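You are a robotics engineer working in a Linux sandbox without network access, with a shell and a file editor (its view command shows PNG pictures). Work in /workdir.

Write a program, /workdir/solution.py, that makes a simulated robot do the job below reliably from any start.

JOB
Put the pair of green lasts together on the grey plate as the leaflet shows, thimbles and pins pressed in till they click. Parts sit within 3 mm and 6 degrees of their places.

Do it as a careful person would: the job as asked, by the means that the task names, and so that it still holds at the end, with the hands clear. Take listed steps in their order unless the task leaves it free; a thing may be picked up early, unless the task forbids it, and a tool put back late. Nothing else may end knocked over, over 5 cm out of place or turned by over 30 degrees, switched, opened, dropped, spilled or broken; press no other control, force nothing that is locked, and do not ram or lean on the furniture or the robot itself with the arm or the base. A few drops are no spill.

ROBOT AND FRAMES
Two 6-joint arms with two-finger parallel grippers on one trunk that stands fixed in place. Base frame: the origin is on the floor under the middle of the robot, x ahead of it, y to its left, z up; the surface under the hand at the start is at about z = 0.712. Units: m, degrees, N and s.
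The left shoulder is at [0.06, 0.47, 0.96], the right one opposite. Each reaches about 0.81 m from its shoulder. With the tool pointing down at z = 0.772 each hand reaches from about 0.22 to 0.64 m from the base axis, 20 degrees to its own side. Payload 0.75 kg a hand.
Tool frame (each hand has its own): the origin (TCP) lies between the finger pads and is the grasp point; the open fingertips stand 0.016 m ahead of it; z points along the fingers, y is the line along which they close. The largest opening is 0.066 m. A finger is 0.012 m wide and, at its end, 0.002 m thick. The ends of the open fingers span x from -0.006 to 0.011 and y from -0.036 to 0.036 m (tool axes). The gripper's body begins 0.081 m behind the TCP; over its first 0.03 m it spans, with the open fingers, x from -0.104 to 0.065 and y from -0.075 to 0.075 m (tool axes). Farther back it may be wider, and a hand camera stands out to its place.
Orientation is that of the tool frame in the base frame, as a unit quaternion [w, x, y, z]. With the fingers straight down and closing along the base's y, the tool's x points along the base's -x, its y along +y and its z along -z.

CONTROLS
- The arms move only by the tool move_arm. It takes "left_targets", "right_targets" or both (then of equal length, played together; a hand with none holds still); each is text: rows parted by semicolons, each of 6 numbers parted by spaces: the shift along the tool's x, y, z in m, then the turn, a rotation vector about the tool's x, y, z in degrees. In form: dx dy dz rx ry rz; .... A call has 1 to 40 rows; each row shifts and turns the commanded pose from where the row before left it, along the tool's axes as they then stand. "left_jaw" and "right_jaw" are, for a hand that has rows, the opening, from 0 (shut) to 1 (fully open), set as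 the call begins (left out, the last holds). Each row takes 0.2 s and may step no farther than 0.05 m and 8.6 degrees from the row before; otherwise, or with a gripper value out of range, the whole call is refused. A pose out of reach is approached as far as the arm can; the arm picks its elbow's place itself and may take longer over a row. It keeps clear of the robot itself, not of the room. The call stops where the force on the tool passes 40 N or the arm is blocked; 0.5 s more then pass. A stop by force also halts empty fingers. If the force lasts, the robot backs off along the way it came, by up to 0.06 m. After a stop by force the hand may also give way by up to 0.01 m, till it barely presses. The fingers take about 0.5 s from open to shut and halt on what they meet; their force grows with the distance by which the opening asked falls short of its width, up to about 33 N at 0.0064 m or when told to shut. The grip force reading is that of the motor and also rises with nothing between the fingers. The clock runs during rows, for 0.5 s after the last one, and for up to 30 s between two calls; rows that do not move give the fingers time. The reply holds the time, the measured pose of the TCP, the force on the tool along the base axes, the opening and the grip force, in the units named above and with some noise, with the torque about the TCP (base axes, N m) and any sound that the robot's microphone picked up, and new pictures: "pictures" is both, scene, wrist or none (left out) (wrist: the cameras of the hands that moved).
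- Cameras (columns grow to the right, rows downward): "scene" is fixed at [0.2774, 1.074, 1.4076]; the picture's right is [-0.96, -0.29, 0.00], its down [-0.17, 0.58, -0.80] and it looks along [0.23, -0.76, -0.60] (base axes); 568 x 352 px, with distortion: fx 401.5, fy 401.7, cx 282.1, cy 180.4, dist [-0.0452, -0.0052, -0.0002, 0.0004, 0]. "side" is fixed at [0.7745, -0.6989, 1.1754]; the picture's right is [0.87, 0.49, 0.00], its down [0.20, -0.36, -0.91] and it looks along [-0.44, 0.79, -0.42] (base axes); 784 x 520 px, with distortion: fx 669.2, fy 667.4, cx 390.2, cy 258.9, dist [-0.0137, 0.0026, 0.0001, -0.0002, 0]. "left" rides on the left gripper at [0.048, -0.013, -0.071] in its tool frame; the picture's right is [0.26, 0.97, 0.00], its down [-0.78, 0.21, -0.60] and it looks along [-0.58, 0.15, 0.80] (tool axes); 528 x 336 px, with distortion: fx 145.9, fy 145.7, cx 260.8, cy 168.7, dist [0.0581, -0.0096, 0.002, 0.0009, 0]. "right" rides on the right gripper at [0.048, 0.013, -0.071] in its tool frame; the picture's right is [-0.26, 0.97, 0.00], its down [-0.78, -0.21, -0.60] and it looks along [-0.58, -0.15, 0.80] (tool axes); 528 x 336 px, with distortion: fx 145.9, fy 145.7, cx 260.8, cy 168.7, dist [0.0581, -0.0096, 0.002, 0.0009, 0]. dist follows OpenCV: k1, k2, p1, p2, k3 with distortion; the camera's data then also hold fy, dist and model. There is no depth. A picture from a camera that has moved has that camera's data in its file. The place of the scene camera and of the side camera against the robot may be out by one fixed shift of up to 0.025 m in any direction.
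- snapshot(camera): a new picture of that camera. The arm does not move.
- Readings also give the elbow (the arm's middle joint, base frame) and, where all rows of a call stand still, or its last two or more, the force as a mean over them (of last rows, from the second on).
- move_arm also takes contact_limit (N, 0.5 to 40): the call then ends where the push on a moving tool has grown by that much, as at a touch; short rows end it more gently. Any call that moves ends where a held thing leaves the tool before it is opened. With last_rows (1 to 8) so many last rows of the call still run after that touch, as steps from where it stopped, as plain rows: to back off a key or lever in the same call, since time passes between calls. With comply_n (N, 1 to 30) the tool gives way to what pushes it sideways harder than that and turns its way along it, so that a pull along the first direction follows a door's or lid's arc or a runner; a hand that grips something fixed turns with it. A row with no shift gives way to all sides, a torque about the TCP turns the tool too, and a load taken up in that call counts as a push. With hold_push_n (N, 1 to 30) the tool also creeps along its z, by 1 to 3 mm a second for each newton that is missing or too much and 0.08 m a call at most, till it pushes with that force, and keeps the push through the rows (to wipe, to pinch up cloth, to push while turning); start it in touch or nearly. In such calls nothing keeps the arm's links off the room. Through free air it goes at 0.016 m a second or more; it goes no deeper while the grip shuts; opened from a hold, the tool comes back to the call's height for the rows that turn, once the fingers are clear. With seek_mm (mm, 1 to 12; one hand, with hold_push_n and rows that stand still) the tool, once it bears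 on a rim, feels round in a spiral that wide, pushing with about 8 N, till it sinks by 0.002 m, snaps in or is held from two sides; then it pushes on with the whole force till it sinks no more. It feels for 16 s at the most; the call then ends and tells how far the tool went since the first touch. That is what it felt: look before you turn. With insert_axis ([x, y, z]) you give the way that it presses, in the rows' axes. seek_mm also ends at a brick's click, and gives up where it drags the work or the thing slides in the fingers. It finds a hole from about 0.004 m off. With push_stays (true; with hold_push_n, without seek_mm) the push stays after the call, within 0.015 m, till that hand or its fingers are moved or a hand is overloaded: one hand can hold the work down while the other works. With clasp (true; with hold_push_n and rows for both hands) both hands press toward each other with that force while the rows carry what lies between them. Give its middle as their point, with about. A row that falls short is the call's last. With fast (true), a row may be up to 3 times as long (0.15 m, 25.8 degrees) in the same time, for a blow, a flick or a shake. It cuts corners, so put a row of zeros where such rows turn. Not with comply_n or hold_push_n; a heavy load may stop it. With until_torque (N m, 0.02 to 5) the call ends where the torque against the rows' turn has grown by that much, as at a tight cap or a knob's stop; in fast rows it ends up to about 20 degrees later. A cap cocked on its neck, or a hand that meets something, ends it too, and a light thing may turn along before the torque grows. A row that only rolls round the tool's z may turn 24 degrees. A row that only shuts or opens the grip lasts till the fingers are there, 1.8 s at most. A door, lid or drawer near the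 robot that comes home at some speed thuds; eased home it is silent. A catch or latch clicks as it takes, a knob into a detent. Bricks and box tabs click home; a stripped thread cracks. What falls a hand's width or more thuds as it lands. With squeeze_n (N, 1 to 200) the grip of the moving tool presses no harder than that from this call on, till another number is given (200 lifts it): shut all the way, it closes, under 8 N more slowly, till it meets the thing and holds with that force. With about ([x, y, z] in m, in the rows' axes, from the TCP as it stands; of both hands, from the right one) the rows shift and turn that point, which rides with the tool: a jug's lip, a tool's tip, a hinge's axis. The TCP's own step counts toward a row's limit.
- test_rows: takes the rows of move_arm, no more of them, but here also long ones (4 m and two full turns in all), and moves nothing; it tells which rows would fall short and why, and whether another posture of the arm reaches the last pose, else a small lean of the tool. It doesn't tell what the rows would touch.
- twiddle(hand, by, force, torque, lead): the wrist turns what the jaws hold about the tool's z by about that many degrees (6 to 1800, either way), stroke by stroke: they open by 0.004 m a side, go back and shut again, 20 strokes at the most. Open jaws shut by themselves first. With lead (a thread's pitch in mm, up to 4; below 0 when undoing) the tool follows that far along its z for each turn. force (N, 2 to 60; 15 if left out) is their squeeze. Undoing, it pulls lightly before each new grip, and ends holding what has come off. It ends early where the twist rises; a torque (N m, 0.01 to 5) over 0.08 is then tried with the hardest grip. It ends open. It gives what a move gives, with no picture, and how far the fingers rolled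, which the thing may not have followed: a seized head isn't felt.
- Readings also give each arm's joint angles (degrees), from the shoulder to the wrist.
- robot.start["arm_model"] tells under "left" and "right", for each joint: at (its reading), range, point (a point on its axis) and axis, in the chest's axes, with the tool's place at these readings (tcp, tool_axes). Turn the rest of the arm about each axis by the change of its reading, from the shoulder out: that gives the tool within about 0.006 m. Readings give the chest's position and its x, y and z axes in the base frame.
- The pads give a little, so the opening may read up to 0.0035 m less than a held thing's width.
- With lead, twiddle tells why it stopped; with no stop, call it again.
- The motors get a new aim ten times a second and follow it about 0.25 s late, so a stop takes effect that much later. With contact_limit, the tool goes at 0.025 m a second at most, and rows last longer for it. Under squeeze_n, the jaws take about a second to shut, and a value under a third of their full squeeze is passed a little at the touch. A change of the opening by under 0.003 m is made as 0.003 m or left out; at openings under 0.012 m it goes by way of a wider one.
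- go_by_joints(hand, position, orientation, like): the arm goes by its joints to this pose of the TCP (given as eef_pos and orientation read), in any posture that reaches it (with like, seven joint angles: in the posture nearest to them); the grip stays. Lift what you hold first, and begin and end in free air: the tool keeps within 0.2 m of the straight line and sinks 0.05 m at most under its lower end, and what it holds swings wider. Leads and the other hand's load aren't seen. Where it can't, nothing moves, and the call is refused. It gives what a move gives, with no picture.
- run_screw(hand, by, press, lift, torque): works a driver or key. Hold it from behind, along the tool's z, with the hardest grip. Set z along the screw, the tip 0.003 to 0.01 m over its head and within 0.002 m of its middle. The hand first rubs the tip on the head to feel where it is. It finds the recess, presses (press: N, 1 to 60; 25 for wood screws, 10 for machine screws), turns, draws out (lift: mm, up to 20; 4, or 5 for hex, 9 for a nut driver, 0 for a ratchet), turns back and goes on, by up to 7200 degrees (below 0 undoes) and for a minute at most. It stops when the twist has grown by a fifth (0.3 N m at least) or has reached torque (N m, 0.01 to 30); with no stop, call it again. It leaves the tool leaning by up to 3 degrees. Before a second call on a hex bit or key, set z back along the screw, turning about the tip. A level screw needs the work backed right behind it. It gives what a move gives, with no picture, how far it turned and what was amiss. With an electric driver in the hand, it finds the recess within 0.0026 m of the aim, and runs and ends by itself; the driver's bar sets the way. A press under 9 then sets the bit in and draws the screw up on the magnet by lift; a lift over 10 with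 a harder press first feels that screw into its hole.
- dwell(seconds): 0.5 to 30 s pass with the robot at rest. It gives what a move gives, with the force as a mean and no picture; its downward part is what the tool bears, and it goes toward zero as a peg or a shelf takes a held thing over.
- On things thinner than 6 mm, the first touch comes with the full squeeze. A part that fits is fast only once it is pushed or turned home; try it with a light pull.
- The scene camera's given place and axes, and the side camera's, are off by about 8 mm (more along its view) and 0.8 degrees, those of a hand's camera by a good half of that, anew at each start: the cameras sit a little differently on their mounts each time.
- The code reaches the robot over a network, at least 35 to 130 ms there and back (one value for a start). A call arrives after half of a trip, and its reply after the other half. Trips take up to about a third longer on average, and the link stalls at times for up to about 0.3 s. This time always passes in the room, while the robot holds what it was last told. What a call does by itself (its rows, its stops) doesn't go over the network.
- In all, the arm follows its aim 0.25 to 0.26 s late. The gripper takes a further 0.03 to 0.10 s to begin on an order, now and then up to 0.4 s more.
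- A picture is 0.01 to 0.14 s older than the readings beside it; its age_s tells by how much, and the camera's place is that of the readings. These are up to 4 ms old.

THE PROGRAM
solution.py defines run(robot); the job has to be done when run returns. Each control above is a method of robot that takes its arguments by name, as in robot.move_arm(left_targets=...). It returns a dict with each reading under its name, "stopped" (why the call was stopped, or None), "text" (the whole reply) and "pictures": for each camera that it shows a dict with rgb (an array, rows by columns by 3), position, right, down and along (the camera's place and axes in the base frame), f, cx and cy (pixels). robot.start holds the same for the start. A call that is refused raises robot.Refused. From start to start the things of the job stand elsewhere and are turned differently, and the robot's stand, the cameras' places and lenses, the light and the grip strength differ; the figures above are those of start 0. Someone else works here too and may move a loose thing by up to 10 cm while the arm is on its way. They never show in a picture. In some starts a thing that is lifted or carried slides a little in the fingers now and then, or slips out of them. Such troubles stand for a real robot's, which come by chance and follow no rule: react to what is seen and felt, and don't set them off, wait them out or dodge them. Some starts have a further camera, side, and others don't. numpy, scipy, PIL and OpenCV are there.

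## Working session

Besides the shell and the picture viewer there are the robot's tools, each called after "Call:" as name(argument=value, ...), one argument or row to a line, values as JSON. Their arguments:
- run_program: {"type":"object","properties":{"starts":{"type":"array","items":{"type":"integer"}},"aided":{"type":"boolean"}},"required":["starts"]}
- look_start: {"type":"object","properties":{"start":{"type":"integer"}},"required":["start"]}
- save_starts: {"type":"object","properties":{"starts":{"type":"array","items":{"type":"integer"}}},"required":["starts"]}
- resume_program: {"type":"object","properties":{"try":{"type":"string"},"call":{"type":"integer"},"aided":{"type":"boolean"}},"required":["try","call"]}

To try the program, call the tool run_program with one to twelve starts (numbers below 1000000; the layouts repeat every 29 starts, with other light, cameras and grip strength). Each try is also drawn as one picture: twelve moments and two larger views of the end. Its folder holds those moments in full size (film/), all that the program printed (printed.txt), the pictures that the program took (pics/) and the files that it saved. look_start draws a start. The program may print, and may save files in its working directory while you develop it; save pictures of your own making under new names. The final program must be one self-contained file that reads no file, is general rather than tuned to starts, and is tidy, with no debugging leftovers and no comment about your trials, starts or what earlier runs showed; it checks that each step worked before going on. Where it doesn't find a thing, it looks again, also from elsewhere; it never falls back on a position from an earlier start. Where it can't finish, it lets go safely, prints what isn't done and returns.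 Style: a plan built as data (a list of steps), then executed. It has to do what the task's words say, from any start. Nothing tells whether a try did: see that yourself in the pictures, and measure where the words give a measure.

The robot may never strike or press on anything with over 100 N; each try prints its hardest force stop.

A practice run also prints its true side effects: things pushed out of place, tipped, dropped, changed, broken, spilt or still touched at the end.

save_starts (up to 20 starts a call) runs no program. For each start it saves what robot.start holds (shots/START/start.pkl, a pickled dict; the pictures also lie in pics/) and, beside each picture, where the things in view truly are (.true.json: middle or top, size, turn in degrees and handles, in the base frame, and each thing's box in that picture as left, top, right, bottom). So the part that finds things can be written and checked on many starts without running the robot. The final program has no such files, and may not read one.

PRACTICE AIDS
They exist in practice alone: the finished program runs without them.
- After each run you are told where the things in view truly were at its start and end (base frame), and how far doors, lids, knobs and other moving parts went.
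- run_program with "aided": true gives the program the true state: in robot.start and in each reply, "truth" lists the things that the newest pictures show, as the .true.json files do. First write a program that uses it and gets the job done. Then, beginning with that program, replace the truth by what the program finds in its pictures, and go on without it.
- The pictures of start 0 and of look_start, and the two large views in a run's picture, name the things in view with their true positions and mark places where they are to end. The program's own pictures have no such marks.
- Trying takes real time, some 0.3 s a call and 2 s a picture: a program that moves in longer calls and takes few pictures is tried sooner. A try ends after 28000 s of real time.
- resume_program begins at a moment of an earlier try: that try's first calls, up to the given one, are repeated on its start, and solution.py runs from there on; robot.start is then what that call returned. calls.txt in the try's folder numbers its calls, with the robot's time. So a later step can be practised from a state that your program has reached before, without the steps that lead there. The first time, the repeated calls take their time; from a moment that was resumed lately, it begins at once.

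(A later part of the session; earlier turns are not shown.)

Call:
run_program(
  starts=[314,315,316,317,318,319,320,321,322,323,324,325],
)

```text
start 314: the program ran to its end; ended at 1515 s after 828 calls; force stops 0; side effects: none; picture: runs/067_start314/film.png
truly, at the start (base frame, m): heel plate middle [0.367, 0.289, 0.718], turned 72.0 degrees; left last body middle [0.403, 0.218, 0.743], turned -179.0 degrees; left instep block middle [0.267, 0.249, 0.727], turned -171.0 degrees; heel plate middle [0.303, -0.307, 0.718], turned -63.0 degrees; right last body middle [0.295, -0.07, 0.743], turned -178.0 degrees; right instep block middle [0.449, -0.095, 0.727], turned -87.0 degrees; pair tie middle [0.322, 0.349, 0.734], turned 12.0 degrees; steel thimble middle [0.301, -0.14, 0.719], turned 133.0 degrees; brass pin middle [0.339, -0.224, 0.745], turned -95.0 degrees; steel thimble middle [0.471, 0.022, 0.719], turned -179.0 degrees; brass pin middle [0.382, -0.228, 0.745], turned -95.0 degrees; pairing plate middle [0.354, 0.07, 0.727], turned -90.0 degrees; pin rack middle [0.361, -0.226, 0.723], turned -95.0 degrees; sandal upper middle [0.59, -0.02, 0.723], its own corners [[0.538, -0.106, 0.719], [0.665, -0.069, 0.719], [0.665, 0.029, 0.719], [0.523, 0.067, 0.719]], 100% lying open; tie rest middle [0.322, 0.349, 0.723], turned 12.0 degrees; heel strap middle [0.256, 0.454, 0.765], turned to 0.0 degrees (shut 0.0, open 150.0)
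truly, at the end (base frame, m): left last body middle [0.353, 0.109, 0.755], turned -2.0 degrees; left instep block middle [0.363, 0.111, 0.771], turned 0.0 degrees; heel plate middle [0.303, 0.027, 0.728], turned 1.0 degrees; right last body middle [0.353, 0.029, 0.756], turned 2.0 degrees; right instep block middle [0.362, 0.028, 0.771], turned 3.0 degrees; pair tie middle [0.313, 0.069, 0.788], turned -90.0 degrees; steel thimble middle [0.313, 0.027, 0.774], turned -102.0 degrees; brass pin middle [0.344, 0.111, 0.772], turned 48.0 degrees; steel thimble middle [0.313, 0.112, 0.774], turned -8.0 degrees; brass pin middle [0.344, 0.028, 0.772], turned 61.0 degrees; heel strap middle [0.256, 0.454, 0.765], turned to 0.0 degrees (shut 0.0, open 150.0); right shoe last middle [0.307, 0.453, 0.748], turned -2.0 degrees; tie rest middle [0.322, 0.349, 0.723], turned 12.0 degrees; heel strap middle [0.256, 0.535, 0.765], turned to 0.0 degrees (shut 0.0, open 150.0); right lasted sandal middle [0.307, 0.451, 0.747], turned -2.0 degrees; left shoe last middle [0.307, 0.534, 0.748], turned 0.0 degrees
truly, parts that move: heel strap turns from 0 (shut) to 150 (open) degrees: 0 at the start, 0 to 0 on the way, 0 at the end; heel strap turns from 0 (shut) to 150 (open) degrees: 0 at the start, 0 to 0 on the way, 0 at the end; heel strap turns from 0 (shut) to 150 (open) degrees: 0 at the start, 0 to 0 on the way, 0 at the end
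Both lasts are put together and tied.

start 315: the program ran to its end; ended at 1650 s after 850 calls; force stops 0; side effects: none; picture: runs/067_start315/film.png
truly, at the start (base frame, m): heel plate middle [0.549, 0.303, 0.718], turned -92.0 degrees; left last body middle [0.488, 0.224, 0.744], turned -9.0 degrees; left instep block middle [0.346, 0.298, 0.727], turned 63.0 degrees; heel plate middle [0.336, -0.174, 0.718], turned 48.0 degrees; right last body middle [0.448, -0.076, 0.744], turned 7.0 degrees; right instep block middle [0.555, -0.302, 0.727], turned -2.0 degrees; pair tie middle [0.539, 0.36, 0.734], turned 3.0 degrees; steel thimble middle [0.328, -0.038, 0.719], turned -113.0 degrees; brass pin middle [0.454, -0.217, 0.745], turned -75.0 degrees; steel thimble middle [0.555, -0.113, 0.719], turned 146.0 degrees; brass pin middle [0.497, -0.206, 0.745], turned -75.0 degrees; heel strap middle [0.356, 0.454, 0.765], turned to 0.0 degrees (shut 0.0, open 150.0); tie rest middle [0.539, 0.36, 0.723], turned 3.0 degrees; pairing plate middle [0.454, 0.07, 0.727], turned -90.0 degrees; right shoe last middle [0.407, 0.453, 0.748], turned -2.0 degrees; pin rack middle [0.475, -0.211, 0.723], turned -75.0 degrees
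truly, at the end (base frame, m): heel plate middle [0.403, 0.113, 0.728], turned 0.0 degrees; left last body middle [0.453, 0.111, 0.756], turned 0.0 degrees; left instep block middle [0.462, 0.112, 0.771], turned 0.0 degrees; heel plate middle [0.403, 0.026, 0.728], turned 0.0 degrees; right last body middle [0.453, 0.027, 0.756], turned 0.0 degrees; right instep block middle [0.462, 0.025, 0.771], turned 0.0 degrees; pair tie middle [0.413, 0.068, 0.788], turned -90.0 degrees; steel thimble middle [0.413, 0.112, 0.774], turned -167.0 degrees; brass pin middle [0.444, 0.026, 0.772], turned 42.0 degrees; steel thimble middle [0.413, 0.026, 0.774], turned -113.0 degrees; brass pin middle [0.444, 0.112, 0.772], turned -89.0 degrees; heel strap middle [0.356, 0.454, 0.765], turned to 0.0 degrees (shut 0.0, open 150.0); heel strap middle [0.356, 0.535, 0.765], turned to 0.0 degrees (shut 0.0, open 150.0); right shoe last middle [0.407, 0.453, 0.748], turned -2.0 degrees; right lasted sandal middle [0.407, 0.451, 0.747], turned -2.0 degrees; left shoe last middle [0.407, 0.534, 0.748], turned 0.0 degrees
truly, parts that move: heel strap turns from 0 (shut) to 150 (open) degrees: 0 at the start, 0 to 0 on the way, 0 at the end; heel strap turns from 0 (shut) to 150 (open) degrees: 0 at the start, 0 to 0 on the way, 0 at the end; heel strap turns from 0 (shut) to 150 (open) degrees: 0 at the start, 0 to 0 on the way, 0 at the end; heel strap turns from 0 (shut) to 150 (open) degrees: 0 at the start, 0 to 0 on the way, 0 at the end
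Both lasts are put together and tied.

start 316: the program ran to its end; ended at 1931 s after 1055 calls; force stops 0; side effects: none; picture: runs/067_start316/film.png
truly, at the start (base frame, m): heel plate middle [0.603, 0.13, 0.718], turned 95.0 degrees; left last body middle [0.48, 0.066, 0.744], turned 5.0 degrees; left instep block middle [0.509, 0.153, 0.727], turned 15.0 degrees; heel plate middle [0.372, -0.157, 0.718], turned 46.0 degrees; right last body middle [0.48, -0.267, 0.744], turned -14.0 degrees; right instep block middle [0.568, -0.506, 0.727], turned -176.0 degrees; pair tie middle [0.529, 0.223, 0.734], turned -9.0 degrees; steel thimble middle [0.603, -0.251, 0.719], turned -131.0 degrees; brass pin middle [0.468, -0.361, 0.745], turned -98.0 degrees; steel thimble middle [0.497, -0.449, 0.719], turned -87.0 degrees; brass pin middle [0.511, -0.367, 0.745], turned -98.0 degrees; heel strap middle [0.406, 0.304, 0.765], turned to 0.0 degrees (shut 0.0, open 150.0); right shoe last middle [0.457, 0.303, 0.748], turned -2.0 degrees; tie rest middle [0.529, 0.223, 0.723], turned -9.0 degrees; right lasted sandal middle [0.457, 0.301, 0.747], turned -2.0 degrees; pairing plate middle [0.504, -0.08, 0.727], turned -90.0 degrees
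truly, at the end (base frame, m): heel plate middle [0.453, -0.037, 0.728], turned 0.0 degrees; left last body middle [0.503, -0.038, 0.756], turned 0.0 degrees; left instep block middle [0.512, -0.037, 0.771], turned 0.0 degrees; heel plate middle [0.453, -0.124, 0.728], turned 0.0 degrees; right last body middle [0.504, -0.123, 0.756], turned -1.0 degrees; right instep block middle [0.514, -0.124, 0.771], turned -1.0 degrees; pair tie middle [0.463, -0.081, 0.788], turned -89.0 degrees; steel thimble middle [0.462, -0.037, 0.774], turned -77.0 degrees; brass pin middle [0.493, -0.037, 0.772], turned 43.0 degrees; steel thimble middle [0.464, -0.123, 0.774], turned -113.0 degrees; brass pin middle [0.495, -0.124, 0.773], turned 8.0 degrees; heel strap middle [0.406, 0.385, 0.765], turned to 0.0 degrees (shut 0.0, open 150.0); heel strap middle [0.406, 0.304, 0.765], turned to 0.0 degrees (shut 0.0, open 150.0); heel strap middle [0.399, 0.49, 0.765], turned to 0.0 degrees (shut 0.0, open 150.0); left shoe last middle [0.457, 0.384, 0.748], turned 0.0 degrees; right shoe last middle [0.457, 0.303, 0.748], turned -2.0 degrees
truly, parts that move: heel strap turns from 0 (shut) to 150 (open) degrees: 0 at the start, 0 to 0 on the way, 0 at the end; heel strap turns from 0 (shut) to 150 (open) degrees: 0 at the start, 0 to 0 on the way, 0 at the end; heel strap turns from 0 (shut) to 150 (open) degrees: 0 at the start, 0 to 0 on the way, 0 at the end; heel strap turns from 0 (shut) to 150 (open) degrees: 0 at the start, 0 to 0 on the way, 0 at the end
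Both lasts are put together and tied.

start 317: the program ran to its end; ended at 1607 s after 872 calls; force stops 0; side effects: none; picture: runs/067_start317/film.png
truly, at the start (base frame, m): heel plate middle [0.427, 0.187, 0.718], turned -92.0 degrees; left last body middle [0.395, 0.113, 0.743], turned 4.0 degrees; left instep block middle [0.523, 0.175, 0.727], turned 37.0 degrees; heel plate middle [0.415, -0.411, 0.718], turned 166.0 degrees; right last body middle [0.435, -0.166, 0.744], turned 0.0 degrees; right instep block middle [0.464, -0.255, 0.727], turned -151.0 degrees; pair tie middle [0.515, 0.275, 0.734], turned -9.0 degrees; steel thimble middle [0.535, -0.187, 0.719], turned -174.0 degrees; brass pin middle [0.432, -0.325, 0.745], turned -90.0 degrees; steel thimble middle [0.33, -0.145, 0.719], turned 154.0 degrees; brass pin middle [0.476, -0.325, 0.745], turned -90.0 degrees; heel strap middle [0.356, 0.354, 0.765], turned to 0.0 degrees (shut 0.0, open 150.0); right shoe last middle [0.407, 0.353, 0.748], turned -2.0 degrees; tie rest middle [0.515, 0.275, 0.723], turned -9.0 degrees; right lasted sandal middle [0.407, 0.351, 0.747], turned -2.0 degrees; pin rack middle [0.454, -0.325, 0.723], turned -90.0 degrees
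truly, at the end (base frame, m): heel plate middle [0.403, 0.012, 0.728], turned 0.0 degrees; left last body middle [0.453, 0.012, 0.756], turned 0.0 degrees; left instep block middle [0.462, 0.014, 0.771], turned 0.0 degrees; heel plate middle [0.403, -0.073, 0.728], turned -1.0 degrees; right last body middle [0.453, -0.074, 0.755], turned -1.0 degrees; right instep block middle [0.462, -0.074, 0.771], turned -1.0 degrees; pair tie middle [0.412, -0.031, 0.788], turned 90.0 degrees; steel thimble middle [0.412, -0.073, 0.774], turned -110.0 degrees; brass pin middle [0.443, 0.013, 0.772], turned 160.0 degrees; steel thimble middle [0.412, 0.013, 0.774], turned -60.0 degrees; brass pin middle [0.443, -0.074, 0.772], turned 31.0 degrees; heel strap middle [0.356, 0.354, 0.765], turned to 0.0 degrees (shut 0.0, open 150.0); heel strap middle [0.356, 0.435, 0.765], turned to 0.0 degrees (shut 0.0, open 150.0); right shoe last middle [0.407, 0.353, 0.748], turned -2.0 degrees; left shoe last middle [0.407, 0.434, 0.748], turned 0.0 degrees; heel strap middle [0.349, 0.541, 0.765], turned to 0.0 degrees (shut 0.0, open 150.0)
truly, parts that move: heel strap turns from 0 (shut) to 150 (open) degrees: 0 at the start, 0 to 0 on the way, 0 at the end; heel strap turns from 0 (shut) to 150 (open) degrees: 0 at the start, 0 to 0 on the way, 0 at the end; heel strap turns from 0 (shut) to 150 (open) degrees: 0 at the start, 0 to 0 on the way, 0 at the end; heel strap turns from 0 (shut) to 150 (open) degrees: 0 at the start, 0 to 0 on the way, 0 at the end
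Both lasts are put together and tied.

start 318: the program ran to its end; ended at 1548 s after 834 calls; force stops 0; side effects: none; picture: runs/067_start318/film.png
truly, at the start (base frame, m): heel plate middle [0.598, 0.285, 0.718], turned -134.0 degrees; left last body middle [0.543, 0.179, 0.743], turned 180.0 degrees; left instep block middle [0.373, 0.252, 0.727], turned 80.0 degrees; heel plate middle [0.6, -0.349, 0.718], turned 44.0 degrees; right last body middle [0.523, -0.127, 0.743], turned -3.0 degrees; right instep block middle [0.437, -0.204, 0.727], turned 173.0 degrees; pair tie middle [0.503, 0.3, 0.734], turned 30.0 degrees; steel thimble middle [0.458, -0.36, 0.719], turned -113.0 degrees; brass pin middle [0.468, -0.281, 0.745], turned -86.0 degrees; steel thimble middle [0.537, -0.35, 0.719], turned -174.0 degrees; brass pin middle [0.512, -0.278, 0.745], turned -86.0 degrees; heel strap middle [0.406, 0.404, 0.765], turned to 0.0 degrees (shut 0.0, open 150.0); tie rest middle [0.503, 0.3, 0.723], turned 30.0 degrees; right shoe last middle [0.457, 0.403, 0.748], turned -2.0 degrees; pin rack middle [0.49, -0.28, 0.723], turned -86.0 degrees; pairing plate middle [0.504, 0.02, 0.727], turned -90.0 degrees
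truly, at the end (base frame, m): left last body middle [0.503, 0.06, 0.755], turned -2.0 degrees; left instep block middle [0.513, 0.061, 0.771], turned -3.0 degrees; heel plate middle [0.453, -0.024, 0.728], turned 0.0 degrees; right last body middle [0.503, -0.023, 0.756], turned -1.0 degrees; right instep block middle [0.513, -0.024, 0.771], turned -1.0 degrees; pair tie middle [0.462, 0.02, 0.788], turned 90.0 degrees; steel thimble middle [0.463, -0.023, 0.774], turned -89.0 degrees; brass pin middle [0.494, -0.024, 0.772], turned 31.0 degrees; steel thimble middle [0.463, 0.062, 0.774], turned -120.0 degrees; brass pin middle [0.494, 0.061, 0.772], turned -150.0 degrees; heel strap middle [0.406, 0.404, 0.765], turned to 0.0 degrees (shut 0.0, open 150.0); heel strap middle [0.406, 0.485, 0.765], turned to 0.0 degrees (shut 0.0, open 150.0); right shoe last middle [0.457, 0.403, 0.748], turned -2.0 degrees; left shoe last middle [0.457, 0.484, 0.748], turned 0.0 degrees; right lasted sandal middle [0.457, 0.401, 0.747], turned -2.0 degrees; heel strap middle [0.399, 0.59, 0.765], turned to 0.0 degrees (shut 0.0, open 150.0)
truly, parts that move: heel strap turns from 0 (shut) to 150 (open) degrees: 0 at the start, 0 to 0 on the way, 0 at the end; heel strap turns from 0 (shut) to 150 (open) degrees: 0 at the start, 0 to 0 on the way, 0 at the end; heel strap turns from 0 (shut) to 150 (open) degrees: 0 at the start, 0 to 0 on the way, 0 at the end; heel strap turns from 0 (shut) to 150 (open) degrees: 0 at the start, 0 to 0 on the way, 0 at the end; heel strap turns from 0 (shut) to 150 (open) degrees: 0 at the start, 0 to 0 on the way, 0 at the end
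Both lasts are put together and tied.

start 319: the program ran to its end; ended at 1590 s after 888 calls; force stops 0; side effects: none; picture: runs/067_start319/film.png
truly, at the start (base frame, m): heel plate middle [0.535, 0.26, 0.718], turned 24.0 degrees; left last body middle [0.449, 0.161, 0.744], turned 1.0 degrees; left instep block middle [0.445, 0.239, 0.727], turned 3.0 degrees; heel plate middle [0.333, -0.005, 0.718], turned -8.0 degrees; right last body middle [0.422, -0.118, 0.744], turned 1.0 degrees; right instep block middle [0.457, -0.199, 0.727], turned 1.0 degrees; pair tie middle [0.4, 0.308, 0.734], turned -2.0 degrees; steel thimble middle [0.533, -0.179, 0.719], turned 14.0 degrees; brass pin middle [0.437, -0.306, 0.745], turned -101.0 degrees; steel thimble middle [0.324, -0.207, 0.719], turned 143.0 degrees; brass pin middle [0.48, -0.314, 0.745], turned -101.0 degrees; tie rest middle [0.4, 0.308, 0.723], turned -2.0 degrees; heel strap middle [0.356, 0.404, 0.765], turned to 0.0 degrees (shut 0.0, open 150.0); right shoe last middle [0.407, 0.403, 0.748], turned -2.0 degrees; right lasted sandal middle [0.407, 0.401, 0.747], turned -2.0 degrees; heel strap middle [0.356, 0.485, 0.765], turned to 0.0 degrees (shut 0.0, open 150.0)
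truly, at the end (base frame, m): heel plate middle [0.404, 0.062, 0.728], turned 1.0 degrees; left last body middle [0.454, 0.06, 0.755], turned -1.0 degrees; left instep block middle [0.463, 0.061, 0.771], turned 0.0 degrees; heel plate middle [0.403, -0.023, 0.728], turned 0.0 degrees; right last body middle [0.453, -0.023, 0.756], turned 0.0 degrees; right instep block middle [0.462, -0.024, 0.771], turned 0.0 degrees; pair tie middle [0.413, 0.019, 0.788], turned 90.0 degrees; steel thimble middle [0.413, 0.062, 0.774], turned -168.0 degrees; brass pin middle [0.444, 0.061, 0.772], turned 36.0 degrees; steel thimble middle [0.413, -0.024, 0.774], turned -114.0 degrees; brass pin middle [0.444, -0.024, 0.772], turned -177.0 degrees; heel strap middle [0.356, 0.404, 0.765], turned to 0.0 degrees (shut 0.0, open 150.0); heel strap middle [0.356, 0.485, 0.765], turned to 0.0 degrees (shut 0.0, open 150.0); right shoe last middle [0.407, 0.403, 0.748], turned -2.0 degrees; tie rest middle [0.4, 0.308, 0.723], turned -2.0 degrees; right lasted sandal middle [0.407, 0.401, 0.747], turned -2.0 degrees
truly, parts that move: heel strap turns from 0 (shut) to 150 (open) degrees: 0 at the start, 0 to 0 on the way, 0 at the end; heel strap turns from 0 (shut) to 150 (open) degrees: 0 at the start, 0 to 0 on the way, 0 at the end; heel strap turns from 0 (shut) to 150 (open) degrees: 0 at the start, 0 to 0 on the way, 0 at the end
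Both lasts are put together and tied.

start 320: the program ran to its end; ended at 1746 s after 948 calls; force stops 0; side effects: none; picture: runs/067_start320/film.png
truly, at the start (base frame, m): heel plate middle [0.416, 0.197, 0.718], turned 12.0 degrees; left last body middle [0.306, 0.176, 0.744], turned 3.0 degrees; left instep block middle [0.304, 0.252, 0.727], turned 0.0 degrees; heel plate middle [0.242, -0.218, 0.718], turned -160.0 degrees; right last body middle [0.375, -0.129, 0.744], turned 6.0 degrees; right instep block middle [0.324, -0.213, 0.727], turned 0.0 degrees; pair tie middle [0.373, 0.32, 0.734], turned -7.0 degrees; steel thimble middle [0.267, -0.339, 0.719], turned 91.0 degrees; brass pin middle [0.332, -0.275, 0.745], turned -90.0 degrees; steel thimble middle [0.243, -0.124, 0.719], turned -148.0 degrees; brass pin middle [0.376, -0.275, 0.745], turned -90.0 degrees; tie rest middle [0.373, 0.32, 0.723], turned -7.0 degrees; right shoe last middle [0.585, 0.181, 0.749], turned 3.0 degrees; right shoe last middle [0.307, 0.403, 0.748], turned -2.0 degrees; heel strap middle [0.256, 0.404, 0.765], turned to 0.0 degrees (shut 0.0, open 150.0); right lasted sandal middle [0.307, 0.401, 0.747], turned -2.0 degrees
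truly, at the end (base frame, m): heel plate middle [0.303, 0.063, 0.728], turned 0.0 degrees; left last body middle [0.353, 0.061, 0.756], turned 0.0 degrees; left instep block middle [0.362, 0.062, 0.771], turned 0.0 degrees; heel plate middle [0.304, -0.024, 0.728], turned 0.0 degrees; right last body middle [0.354, -0.024, 0.755], turned -1.0 degrees; right instep block middle [0.363, -0.026, 0.771], turned -1.0 degrees; pair tie middle [0.313, 0.019, 0.788], turned -89.0 degrees; steel thimble middle [0.314, -0.025, 0.774], turned -22.0 degrees; brass pin middle [0.345, -0.025, 0.772], turned 64.0 degrees; steel thimble middle [0.313, 0.062, 0.774], turned -143.0 degrees; brass pin middle [0.344, 0.062, 0.772], turned 58.0 degrees; heel strap middle [0.256, 0.404, 0.765], turned to 0.0 degrees (shut 0.0, open 150.0); right shoe last middle [0.307, 0.403, 0.748], turned -2.0 degrees; heel strap middle [0.256, 0.485, 0.765], turned to 0.0 degrees (shut 0.0, open 150.0); right lasted sandal middle [0.307, 0.401, 0.747], turned -2.0 degrees; left shoe last middle [0.307, 0.484, 0.748], turned 0.0 degrees
truly, parts that move: heel strap turns from 0 (shut) to 150 (open) degrees: 0 at the start, 0 to 0 on the way, 0 at the end; heel strap turns from 0 (shut) to 150 (open) degrees: 0 at the start, 0 to 0 on the way, 0 at the end; heel strap turns from 0 (shut) to 150 (open) degrees: 0 at the start, 0 to 0 on the way, 0 at the end
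Both lasts are put together and tied.

start 321: the program ran to its end; ended at 1880 s after 990 calls; force stops 0; side effects: none; picture: runs/067_start321/film.png
truly, at the start (base frame, m): heel plate middle [0.432, 0.351, 0.718], turned -136.0 degrees; left last body middle [0.442, 0.272, 0.744], turned -6.0 degrees; left instep block middle [0.347, 0.372, 0.727], turned 10.0 degrees; heel plate middle [0.384, -0.284, 0.718], turned 112.0 degrees; right last body middle [0.486, -0.061, 0.743], turned 95.0 degrees; right instep block middle [0.395, -0.085, 0.727], turned 14.0 degrees; pair tie middle [0.466, 0.409, 0.734], turned 5.0 degrees; steel thimble middle [0.485, -0.238, 0.719], turned -80.0 degrees; brass pin middle [0.451, -0.18, 0.745], turned -85.0 degrees; steel thimble middle [0.373, -0.01, 0.719], turned 120.0 degrees; brass pin middle [0.495, -0.176, 0.745], turned -85.0 degrees; pin rack middle [0.473, -0.178, 0.723], turned -85.0 degrees; tie rest middle [0.466, 0.409, 0.723], turned 5.0 degrees; heel strap middle [0.356, 0.504, 0.765], turned to 0.0 degrees (shut 0.0, open 150.0); pairing plate middle [0.454, 0.12, 0.727], turned -90.0 degrees; right shoe last middle [0.407, 0.503, 0.748], turned -2.0 degrees
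truly, at the end (base frame, m): left last body middle [0.453, 0.163, 0.756], turned 1.0 degrees; left instep block middle [0.462, 0.164, 0.771], turned 1.0 degrees; heel plate middle [0.403, 0.077, 0.728], turned 0.0 degrees; right last body middle [0.453, 0.078, 0.756], turned 0.0 degrees; right instep block middle [0.463, 0.077, 0.771], turned 0.0 degrees; pair tie middle [0.413, 0.12, 0.788], turned -90.0 degrees; steel thimble middle [0.412, 0.077, 0.774], turned -157.0 degrees; brass pin middle [0.444, 0.077, 0.772], turned -137.0 degrees; steel thimble middle [0.412, 0.163, 0.774], turned -167.0 degrees; brass pin middle [0.443, 0.164, 0.772], turned -116.0 degrees; heel strap middle [0.356, 0.504, 0.765], turned to 0.0 degrees (shut 0.0, open 150.0); right shoe last middle [0.407, 0.503, 0.748], turned -2.0 degrees; heel strap middle [0.356, 0.585, 0.765], turned to 0.0 degrees (shut 0.0, open 150.0); tie rest middle [0.465, 0.409, 0.723], turned 5.0 degrees; right lasted sandal middle [0.407, 0.501, 0.747], turned -2.0 degrees; left shoe last middle [0.407, 0.584, 0.748], turned 0.0 degrees
truly, parts that move: heel strap turns from 0 (shut) to 150 (open) degrees: 0 at the start, 0 to 0 on the way, 0 at the end; heel strap turns from 0 (shut) to 150 (open) degrees: 0 at the start, 0 to 0 on the way, 0 at the end; heel strap turns from 0 (shut) to 150 (open) degrees: 0 at the start, 0 to 0 on the way, 0 at the end; heel strap turns from 0 (shut) to 150 (open) degrees: 0 at the start, 0 to 0 on the way, 0 at the end
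Both lasts are put together and tied.

start 322: the program ran to its end; ended at 1729 s after 949 calls; force stops 0; side effects: none; picture: runs/067_start322/film.png
truly, at the start (base frame, m): heel plate middle [0.532, 0.302, 0.718], turned 38.0 degrees; left last body middle [0.432, 0.222, 0.744], turned -8.0 degrees; left instep block middle [0.367, 0.307, 0.727], turned -5.0 degrees; heel plate middle [0.483, -0.145, 0.718], turned 170.0 degrees; right last body middle [0.46, -0.068, 0.744], turned 1.0 degrees; right instep block middle [0.383, -0.161, 0.727], turned 1.0 degrees; pair tie middle [0.449, 0.364, 0.734], turned -1.0 degrees; steel thimble middle [0.42, -0.358, 0.719], turned 112.0 degrees; brass pin middle [0.457, -0.267, 0.745], turned -90.0 degrees; steel thimble middle [0.337, -0.236, 0.719], turned -152.0 degrees; brass pin middle [0.501, -0.267, 0.745], turned -90.0 degrees; pairing plate middle [0.454, 0.07, 0.727], turned -90.0 degrees; pin rack middle [0.479, -0.267, 0.723], turned -90.0 degrees; tie rest middle [0.449, 0.364, 0.723], turned -1.0 degrees; heel strap middle [0.356, 0.454, 0.765], turned to 0.0 degrees (shut 0.0, open 150.0); right shoe last middle [0.407, 0.453, 0.748], turned -2.0 degrees
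truly, at the end (base frame, m): heel plate middle [0.404, 0.112, 0.728], turned 0.0 degrees; left last body middle [0.454, 0.11, 0.755], turned -1.0 degrees; left instep block middle [0.463, 0.111, 0.771], turned -1.0 degrees; right last body middle [0.453, 0.028, 0.756], turned 2.0 degrees; right instep block middle [0.462, 0.027, 0.771], turned 2.0 degrees; pair tie middle [0.413, 0.069, 0.788], turned -90.0 degrees; steel thimble middle [0.413, 0.026, 0.774], turned -138.0 degrees; brass pin middle [0.444, 0.111, 0.772], turned 30.0 degrees; steel thimble middle [0.413, 0.112, 0.774], turned -68.0 degrees; brass pin middle [0.444, 0.027, 0.772], turned -139.0 degrees; heel strap middle [0.356, 0.454, 0.765], turned to 0.0 degrees (shut 0.0, open 150.0); right shoe last middle [0.407, 0.453, 0.748], turned -2.0 degrees; heel strap middle [0.356, 0.535, 0.765], turned to 0.0 degrees (shut 0.0, open 150.0); right lasted sandal middle [0.407, 0.451, 0.747], turned -2.0 degrees; tie rest middle [0.447, 0.364, 0.723], turned -1.0 degrees; left shoe last middle [0.407, 0.534, 0.748], turned 0.0 degrees
truly, parts that move: heel strap turns from 0 (shut) to 150 (open) degrees: 0 at the start, 0 to 0 on the way, 0 at the end; heel strap turns from 0 (shut) to 150 (open) degrees: 0 at the start, 0 to 0 on the way, 0 at the end; heel strap turns from 0 (shut) to 150 (open) degrees: 0 at the start, 0 to 0 on the way, 0 at the end; heel strap turns from 0 (shut) to 150 (open) degrees: 0 at the start, 0 to 0 on the way, 0 at the end
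To fit the left block: the left block is not where it was
Both lasts are put together and tied.

start 323: the program ran to its end; ended at 1570 s after 877 calls; force stops 0; side effects: none; picture: runs/067_start323/film.png
truly, at the start (base frame, m): heel plate middle [0.37, 0.257, 0.718], turned -9.0 degrees; left last body middle [0.301, 0.176, 0.744], turned 4.0 degrees; left instep block middle [0.295, 0.276, 0.727], turned 18.0 degrees; heel plate middle [0.265, -0.109, 0.718], turned 165.0 degrees; right last body middle [0.389, -0.143, 0.743], turned -1.0 degrees; right instep block middle [0.424, -0.38, 0.727], turned -14.0 degrees; pair tie middle [0.415, 0.331, 0.734], turned 0.0 degrees; steel thimble middle [0.252, -0.21, 0.719], turned 169.0 degrees; brass pin middle [0.332, -0.275, 0.745], turned -90.0 degrees; steel thimble middle [0.35, -0.219, 0.719], turned 159.0 degrees; brass pin middle [0.376, -0.275, 0.745], turned -90.0 degrees; tie rest middle [0.415, 0.331, 0.723], turned 0.0 degrees; right shoe last middle [0.307, 0.403, 0.748], turned -2.0 degrees; heel strap middle [0.256, 0.404, 0.765], turned to 0.0 degrees (shut 0.0, open 150.0); right lasted sandal middle [0.307, 0.401, 0.747], turned -2.0 degrees; right shoe last middle [0.585, 0.181, 0.749], turned 3.0 degrees
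truly, at the end (base frame, m): heel plate middle [0.303, 0.063, 0.728], turned 0.0 degrees; left last body middle [0.354, 0.062, 0.756], turned 1.0 degrees; left instep block middle [0.362, 0.062, 0.771], turned 1.0 degrees; heel plate middle [0.303, -0.024, 0.728], turned 1.0 degrees; right last body middle [0.353, -0.024, 0.755], turned -1.0 degrees; right instep block middle [0.362, -0.025, 0.771], turned -1.0 degrees; pair tie middle [0.313, 0.019, 0.788], turned -90.0 degrees; steel thimble middle [0.313, 0.062, 0.774], turned -16.0 degrees; brass pin middle [0.344, 0.063, 0.773], turned 166.0 degrees; brass pin middle [0.344, -0.024, 0.772], turned 165.0 degrees; heel strap middle [0.256, 0.404, 0.765], turned to 0.0 degrees (shut 0.0, open 150.0); right shoe last middle [0.307, 0.403, 0.748], turned -2.0 degrees; heel strap middle [0.256, 0.485, 0.765], turned to 0.0 degrees (shut 0.0, open 150.0); right lasted sandal middle [0.307, 0.401, 0.747], turned -2.0 degrees; left shoe last middle [0.307, 0.484, 0.748], turned 0.0 degrees; pin rack middle [0.357, -0.275, 0.723], turned -90.0 degrees
truly, parts that move: heel strap turns from 0 (shut) to 150 (open) degrees: 0 at the start, 0 to 0 on the way, 0 at the end; heel strap turns from 0 (shut) to 150 (open) degrees: 0 at the start, 0 to 0 on the way, 0 at the end; heel strap turns from 0 (shut) to 150 (open) degrees: 0 at the start, 0 to 0 on the way, 0 at the end
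Both lasts are put together and tied.

start 324: the program ran to its end; ended at 1606 s after 864 calls; force stops 0; side effects: none; picture: runs/067_start324/film.png
truly, at the start (base frame, m): heel plate middle [0.291, 0.067, 0.718], turned 39.0 degrees; left last body middle [0.421, 0.077, 0.744], turned 4.0 degrees; left instep block middle [0.443, 0.159, 0.727], turned 4.0 degrees; heel plate middle [0.461, -0.327, 0.718], turned -94.0 degrees; right last body middle [0.404, -0.231, 0.744], turned 0.0 degrees; right instep block middle [0.288, -0.303, 0.727], turned -91.0 degrees; pair tie middle [0.377, 0.226, 0.734], turned 6.0 degrees; steel thimble middle [0.395, -0.524, 0.719], turned -152.0 degrees; brass pin middle [0.389, -0.41, 0.745], turned -85.0 degrees; steel thimble middle [0.383, -0.313, 0.719], turned 172.0 degrees; brass pin middle [0.433, -0.406, 0.745], turned -85.0 degrees; pairing plate middle [0.404, -0.08, 0.727], turned -90.0 degrees; tie rest middle [0.377, 0.226, 0.723], turned 6.0 degrees; heel strap middle [0.306, 0.304, 0.765], turned to 0.0 degrees (shut 0.0, open 150.0); pin rack middle [0.411, -0.408, 0.723], turned -85.0 degrees; right shoe last middle [0.357, 0.303, 0.748], turned -2.0 degrees
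truly, at the end (base frame, m): heel plate middle [0.353, -0.036, 0.728], turned 0.0 degrees; left last body middle [0.403, -0.037, 0.756], turned 1.0 degrees; left instep block middle [0.412, -0.035, 0.771], turned 1.0 degrees; heel plate middle [0.353, -0.124, 0.728], turned -1.0 degrees; right last body middle [0.403, -0.123, 0.756], turned -1.0 degrees; right instep block middle [0.412, -0.124, 0.771], turned 0.0 degrees; pair tie middle [0.363, -0.081, 0.788], turned 90.0 degrees; steel thimble middle [0.363, -0.123, 0.774], turned -21.0 degrees; brass pin middle [0.393, -0.124, 0.772], turned 152.0 degrees; steel thimble middle [0.363, -0.037, 0.774], turned -26.0 degrees; brass pin middle [0.394, -0.036, 0.772], turned 83.0 degrees; heel strap middle [0.306, 0.385, 0.765], turned to 0.0 degrees (shut 0.0, open 150.0); heel strap middle [0.306, 0.304, 0.765], turned to 0.0 degrees (shut 0.0, open 150.0); heel strap middle [0.299, 0.491, 0.765], turned to 0.0 degrees (shut 0.0, open 150.0); left shoe last middle [0.357, 0.384, 0.748], turned 0.0 degrees; right shoe last middle [0.357, 0.303, 0.748], turned -2.0 degrees
truly, parts that move: heel strap turns from 0 (shut) to 150 (open) degrees: 0 at the start, 0 to 0 on the way, 0 at the end; heel strap turns from 0 (shut) to 150 (open) degrees: 0 at the start, 0 to 0 on the way, 0 at the end; heel strap turns from 0 (shut) to 150 (open) degrees: 0 at the start, 0 to 0 on the way, 0 at the end; heel strap turns from 0 (shut) to 150 (open) degrees: 0 at the start, 0 to 0 on the way, 0 at the end; heel strap turns from 0 (shut) to 150 (open) degrees: 0 at the start, 0 to 0 on the way, 0 at the end
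Both lasts are put together and tied.

start 325: the program ran to its end; ended at 1832 s after 976 calls; force stops 0; side effects: none; picture: runs/067_start325/film.png
truly, at the start (base frame, m): heel plate middle [0.46, 0.195, 0.718], turned -2.0 degrees; left last body middle [0.431, 0.125, 0.744], turned -2.0 degrees; left instep block middle [0.31, 0.182, 0.727], turned -77.0 degrees; heel plate middle [0.439, -0.409, 0.718], turned 120.0 degrees; right last body middle [0.367, -0.178, 0.744], turned 6.0 degrees; right instep block middle [0.365, -0.256, 0.727], turned 2.0 degrees; pair tie middle [0.366, 0.262, 0.734], turned 11.0 degrees; steel thimble middle [0.287, -0.4, 0.719], turned -95.0 degrees; brass pin middle [0.379, -0.329, 0.745], turned -89.0 degrees; steel thimble middle [0.316, -0.436, 0.719], turned 98.0 degrees; brass pin middle [0.423, -0.328, 0.745], turned -89.0 degrees; tie rest middle [0.366, 0.262, 0.723], turned 11.0 degrees; pairing plate middle [0.404, -0.03, 0.727], turned -90.0 degrees; pin rack middle [0.401, -0.329, 0.723], turned -89.0 degrees; heel strap middle [0.306, 0.354, 0.765], turned to 0.0 degrees (shut 0.0, open 150.0); right shoe last middle [0.357, 0.353, 0.748], turned -2.0 degrees
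truly, at the end (base frame, m): heel plate middle [0.353, 0.012, 0.728], turned 1.0 degrees; left last body middle [0.403, 0.013, 0.756], turned 1.0 degrees; left instep block middle [0.412, 0.014, 0.771], turned 2.0 degrees; heel plate middle [0.353, -0.074, 0.728], turned 0.0 degrees; right last body middle [0.403, -0.073, 0.756], turned -1.0 degrees; right instep block middle [0.412, -0.074, 0.771], turned -1.0 degrees; pair tie middle [0.362, -0.03, 0.788], turned 90.0 degrees; steel thimble middle [0.362, 0.013, 0.774], turned 114.0 degrees; brass pin middle [0.393, -0.074, 0.772], turned 163.0 degrees; steel thimble middle [0.362, -0.074, 0.774], turned -65.0 degrees; brass pin middle [0.393, 0.013, 0.772], turned 77.0 degrees; heel strap middle [0.306, 0.354, 0.765], turned to 0.0 degrees (shut 0.0, open 150.0); heel strap middle [0.306, 0.435, 0.765], turned to 0.0 degrees (shut 0.0, open 150.0); right shoe last middle [0.357, 0.353, 0.748], turned -2.0 degrees; left shoe last middle [0.357, 0.434, 0.748], turned 0.0 degrees; right lasted sandal middle [0.357, 0.351, 0.747], turned -2.0 degrees
truly, parts that move: heel strap turns from 0 (shut) to 150 (open) degrees: 0 at the start, 0 to 0 on the way, 0 at the end; heel strap turns from 0 (shut) to 150 (open) degrees: 0 at the start, 0 to 0 on the way, 0 at the end; heel strap turns from 0 (shut) to 150 (open) degrees: 0 at the start, 0 to 0 on the way, 0 at the end
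Both lasts are put together and tied.
```

```bash
cd /workdir && cat tmp/endv.py && python3 tmp/endv.py 067; for d in runs/067_start*; do echo $d; cat $d/printed.txt; done; ls runs/067_start314 runs/067_start314/film | head -40
```

```text
import sys,glob,cv2,numpy as np,json
ims=[]
for d in sorted(glob.glob(f'/workdir/runs/{sys.argv[1]}_*')):
    F=sorted((int(f.split('/')[-1].split('_')[0]),f) for f in glob.glob(d+'/pics/*.png'))
    im=cv2.imread(F[-2][1])[0:200,120:400]; im=cv2.resize(im,None,fx=1.15,fy=1.15,interpolation=cv2.INTER_CUBIC); cv2.putText(im,d[-3:],(4,16),0,0.6,(0,0,255),2); ims.append(im)
ims+=[ims[0]*0]*(-len(ims)%4); cv2.imwrite('/workdir/tmp/g.png',np.vstack([np.hstack(ims[i:i+4]) for i in range(0,len(ims),4)]))
runs/067_start314
Both lasts are put together and tied.
runs/067_start315
Both lasts are put together and tied.
runs/067_start316
Both lasts are put together and tied.
runs/067_start317
Both lasts are put together and tied.
runs/067_start318
Both lasts are put together and tied.
runs/067_start319
Both lasts are put together and tied.
runs/067_start320
Both lasts are put together and tied.
runs/067_start321
Both lasts are put together and tied.
runs/067_start322
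To fit the left block: the left block is not where it was
Both lasts are put together and tied.
runs/067_start323
Both lasts are put together and tied.
runs/067_start324
Both lasts are put together and tied.
runs/067_start325
Both lasts are put together and tied.
runs/067_start314:
calls.txt
film
film.png
pics
printed.txt
solution.py

runs/067_start314/film:
00_0s.png
01_44s.png
02_90s.png
03_139s.png
04_246s.png
05_351s.png
06_540s.png
07_743s.png
08_925s.png
09_1086s.png
10_1348s.png
11_1515s.png
```

View /workdir/tmp/g.png

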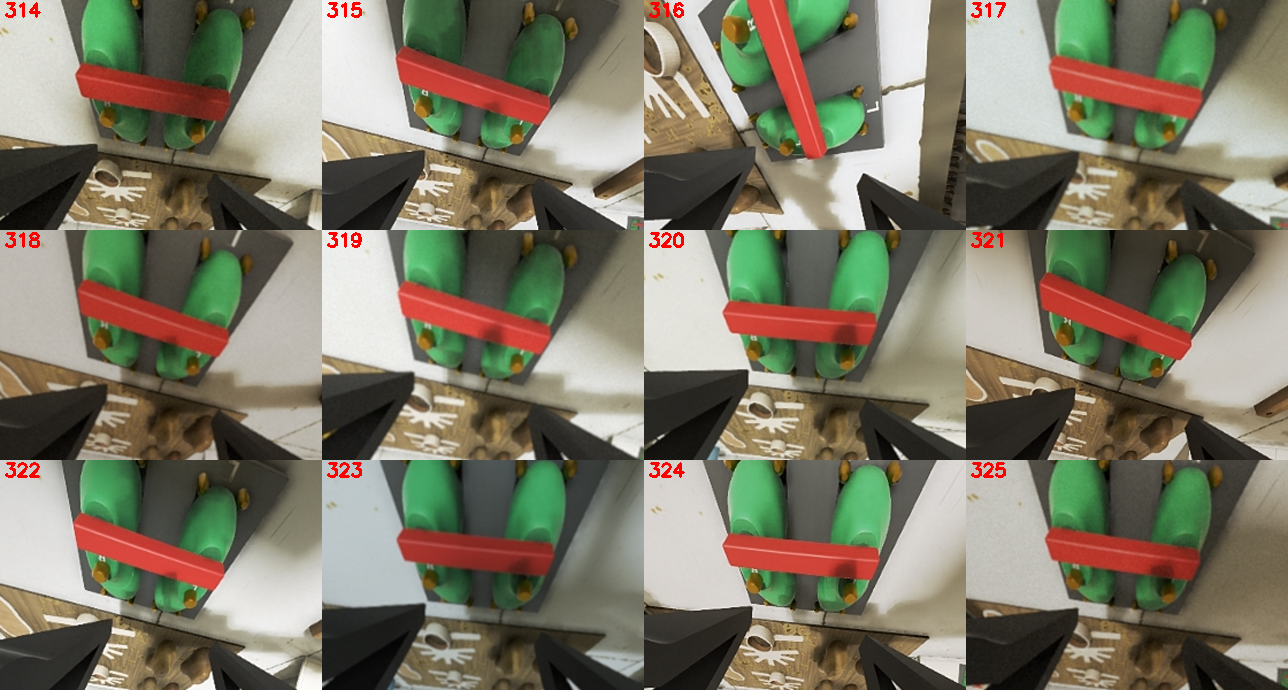

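```bash
cd /workdir && head -c 900 runs/067_start323/calls.txt; echo; for d in runs/067_start*; do echo $d clicks $(grep -ci "click" $d/calls.txt) thuds $(grep -ci "thud" $d/calls.txt); done; cat src/90_run.py
```

```text
1 1.4 s go_by_joints
2 3.2 s go_by_joints
3 10.2 s move_arm
4 11.0 s move_arm
5 12.6 s move_arm
6 13.4 s move_arm
7 16.0 s move_arm
8 16.8 s move_arm
9 21.8 s move_arm
10 22.6 s move_arm
11 27.6 s move_arm
12 28.4 s move_arm
13 34.2 s move_arm
14 35.0 s move_arm
15 39.7 s move_arm
16 40.5 s move_arm
17 45.9 s move_arm
18 46.6 s move_arm
19 52.1 s move_arm
20 52.9 s move_arm
21 59.3 s move_arm
22 60.0 s move_arm
23 64.5 s move_arm
24 65.3 s move_arm
25 71.6 s move_arm
26 72.4 s move_arm
27 76.7 s move_arm
28 77.5 s move_arm
29 80.5 s move_arm
30 81.3 s move_arm
31 83.7 s move_arm
32 84.5 s move_arm
33 86.5 s move_arm
34 87.3 s move_arm
35 89.1 s move_arm
36 89.9 s move_arm
37 94.5 s move_arm
38 95.3 s go_by_joints
39 102.5 s move_arm
40 103.3 s move_arm
41 105.1 s move_arm
42 105.9 s move_arm
43 108.7 s move_arm
44 109.5 s move_arm
45 114.3 s move_arm
46 115.1 s move_arm
47 120.1 s move_a
runs/067_start314 clicks 0 thuds 0
runs/067_start315 clicks 0 thuds 0
runs/067_start316 clicks 0 thuds 0
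runs/067_start317 clicks 0 thuds 0
runs/067_start318 clicks 0 thuds 0
runs/067_start319 clicks 0 thuds 0
runs/067_start320 clicks 0 thuds 0
runs/067_start321 clicks 0 thuds 0
runs/067_start322 clicks 0 thuds 0
runs/067_start323 clicks 0 thuds 0
runs/067_start324 clicks 0 thuds 0
runs/067_start325 clicks 0 thuds 0


# ---------------------------------------------------------------- the job

PLAN = [
    (survey, "plate"),
    (fit, "left heel plate"), (tuck, "left heel plate"), (fit, "right heel plate"), (tuck, "right heel plate"),
    (fit, "left body"), (fit, "right body"),
    (fit, "left thimble"), (press, "left thimble"), (fit, "right thimble"), (press, "right thimble"),
    (fit, "left block"), (fit, "right block"),
    (fit, "left pin"), (press, "left pin"), (fit, "right pin"), (press, "right pin"),
    (fit, "tie")]
ATTEMPTS, PATIENCE = 14, 5


def carry_out(bench, action, name):
    """Repeats a step till it is done, recovering from setbacks unless the same one keeps coming; tells whether it was."""
    complaints = []
    for attempt in range(ATTEMPTS):
        try:
            if action(bench, bench.things[name], attempt):
                return True
        except MISHAPS as setback:
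            print(f"To {action.__name__} the {name}: {setback}")
            say(f"!!!! {setback}")
            recover(bench)
            complaints.append(str(setback))
            if complaints.count(complaints[-1]) == PATIENCE:
                break
    return False


def work(bench, steps):
    """Carries out steps in their order, and returns those that are left undone."""
    for count, step in enumerate(steps):
        if not carry_out(bench, *step):
            return steps[count:]
        save(bench, str(PLAN.index(step) + 1))
    return []


def run(robot):
    bench = Bench(robot)
    undone = work(bench, PLAN)
    recover(bench)
    for action, name in undone:
        print(f"Not done: {action.__name__} the {name}")
    if not undone:
        print("Both lasts are put together and tied.")
```

View /workdir/runs/067_start323/film.png

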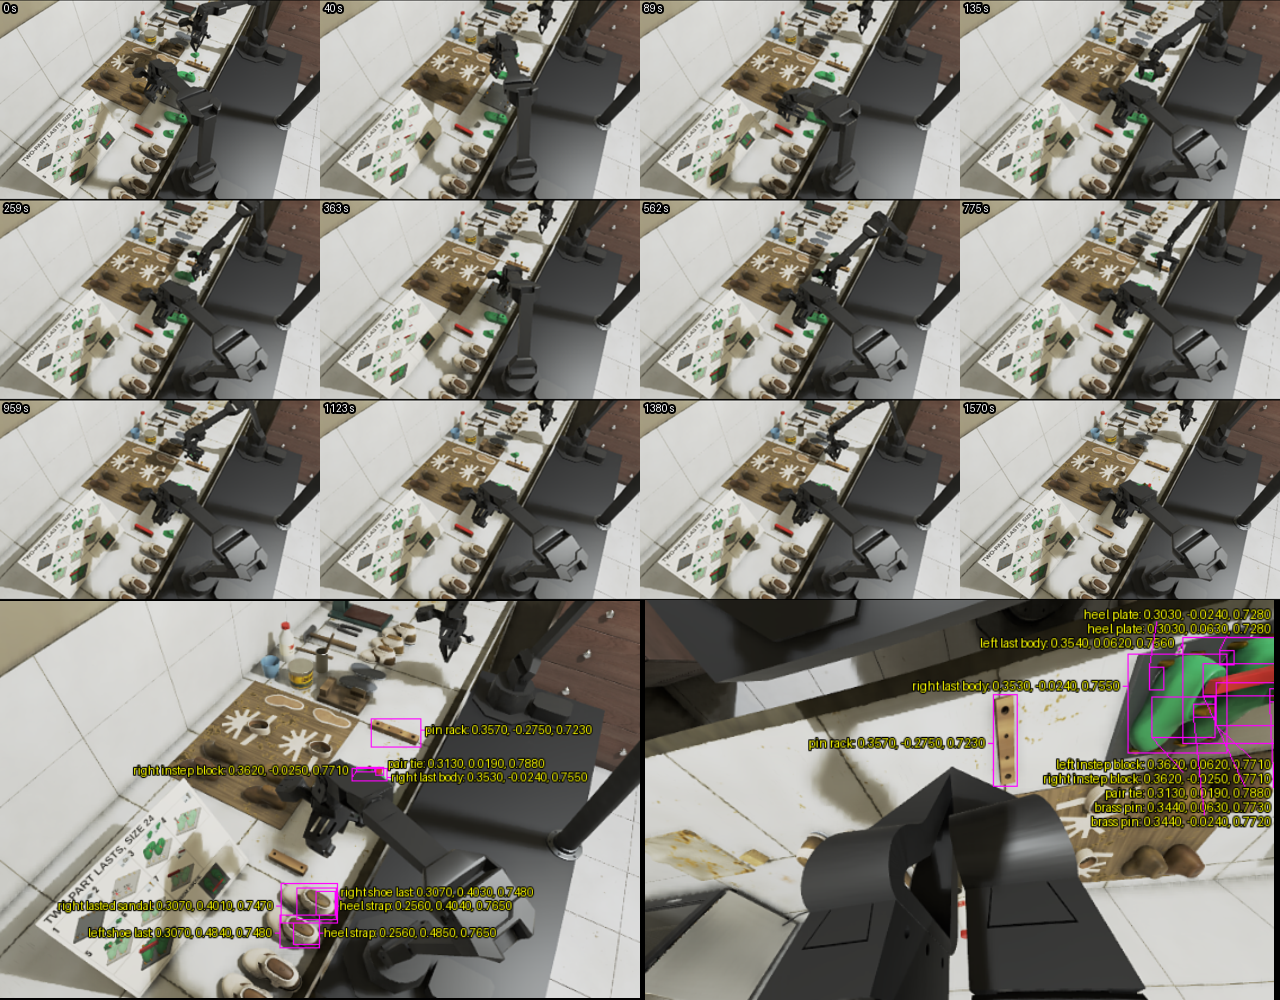

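```bash
cd /workdir && grep -n "click" solution.py; sed -n '/^def press(/,/^# ---/p' solution.py | head -90; sed -n 1,40p solution.py; grep -n "open(\|pickle\|truth\|imwrite\|sleep\|print(" solution.py; grep -n "#" solution.py | grep -v "^.*# -----" | head -70
```

```text
783:        self.snaps += any(word in str(reply.get("heard")) for word in ("snap", "click"))
2303:    """Pushes a thimble or a pin home with the fingertips. Tells whether it has clicked."""
def press(bench, thing, attempt):
    """Pushes a thimble or a pin home with the fingertips. Tells whether it has clicked."""
    seat = SEATS[thing.name]
    if not thing.seated and not fit(bench, thing, attempt):
        return False
    arm, touch, tool = choose_touch(bench, thing, seat.frame(bench), PRESSES[thing.kind])

    def goal(height):
        top = shifted(thing.frame, UP * seat.error(bench, thing)[2]) @ touch.tool
        return pose(carry(top, FINGERTIP) - tool[:3, :3] @ FINGERTIP + UP * height, tool[:3, :3])

    def proud():
        return max(-seat.error(bench, thing)[2], 0)

    bench.travel(arm, goal(max(proud() + 0.015, 0.024)), touch.opening)
    seen = sees(bench, arm, thing, spread([2, 2, 6], 4))
    arm.approach(goal(proud() + 4 * MM), FINGERTIP)
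    thing.seated = sees(bench, arm, thing) or seen
    touch.require_sight(thing.seated, f"the {thing.name} is not seen in its hole")
    arm.settle(goal(proud() + 3 * MM), FINGERTIP, 0.7 * MM, 1.5 * MM, 5)
    snaps = arm.snaps
    with contextlib.suppress(Setback):
        arm.glide(goal(-6 * MM), FINGERTIP, 30, 0.06, 3 * MM)
    left = -arm.miss(goal(0), FINGERTIP)[2]
    thing.pose.loosen(spread([0.5, 0.5, 1], 1))
    thing.pose.value = shifted(thing.frame, UP * (np.clip(left, 0, proud()) - proud()))
    arm.rise(0.025)
    if arm.snaps > snaps:
        trust_seat(bench, thing)
        return True
    measure(bench, thing, CLOSE_VIEWS)
    return attempt > 1 and sits(bench, thing, (2.5, 1.2, 5, 180))


# ---------------------------------------------------------------- the job
"""Assembles a pair of two-part shoe lasts on their pairing plate.

The hand cameras find every part by its outline. One filter keeps the poses of all parts and the
calibration of both arms, so that each part is brought to its seat as seen in the same picture.
The job itself is the list PLAN at the end.
"""
import contextlib
import copy
import functools
import itertools

import cv2
import numpy as np
from scipy.spatial import KDTree

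MM = 1e-3
DEG = np.pi / 180
TABLE = 0.712
AHEAD, _, UP = np.eye(3)
SIGN = {"left": 1, "right": -1}


# ---------------------------------------------------------------- poses

def turn(vector):
    """Rotation matrix of a rotation vector in radians."""
    return cv2.Rodrigues(np.array(vector, float))[0]


def about(axis, degrees):
    """Rotation matrix about the axis 'x', 'y' or 'z'."""
    return turn(np.eye(3)["xyz".index(axis)] * degrees * DEG)


def turn_vector(rotation):
    """Rotation vector of a rotation matrix, in radians."""
    skew = (rotation - rotation.T)[[2, 0, 1], [1, 2, 0]] / 2
    sine, cosine = np.linalg.norm(skew), (np.trace(rotation) - 1) / 2
    if cosine < -0.99:
        return cv2.Rodrigues(np.array(rotation))[0].ravel()
2241:            print(f"While recovering: {setback}")
2357:            print(f"To {action.__name__} the {name}: {setback}")
2378:        print(f"Not done: {action.__name__} the {name}")
2380:        print("Both lasts are put together and tied.")
103:# How the colour changes across an edge, from outside to inside; "any" has no fixed sense.
183:# Level sections of the left last: height, back, front, four sine and three cosine terms of its side.
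199:# Sections of a finger: depth along the tool, its extent in x, and its extent in y beyond the jaw.
722:# How far a joint's aim runs ahead of the joint, going up and going down: degrees, and degrees per N m of load.
732:# A reckoning that breaks down is dealt with like a setback.
888:            # The shoulder must not turn back, or its friction would take up the push.
1054:# The robot's stand is a slab that overhangs the bench.
1337:# Views of the plate for calibration: distance, turn of the tool, lean, and the lean's direction.
1340:# Marks for how well a thing fits the pictures.
1785:# Ways to get a part to where one of its grasps can be used.
1935:# Where a part is tried, in mm from where its seat is seen, till it goes in.
```

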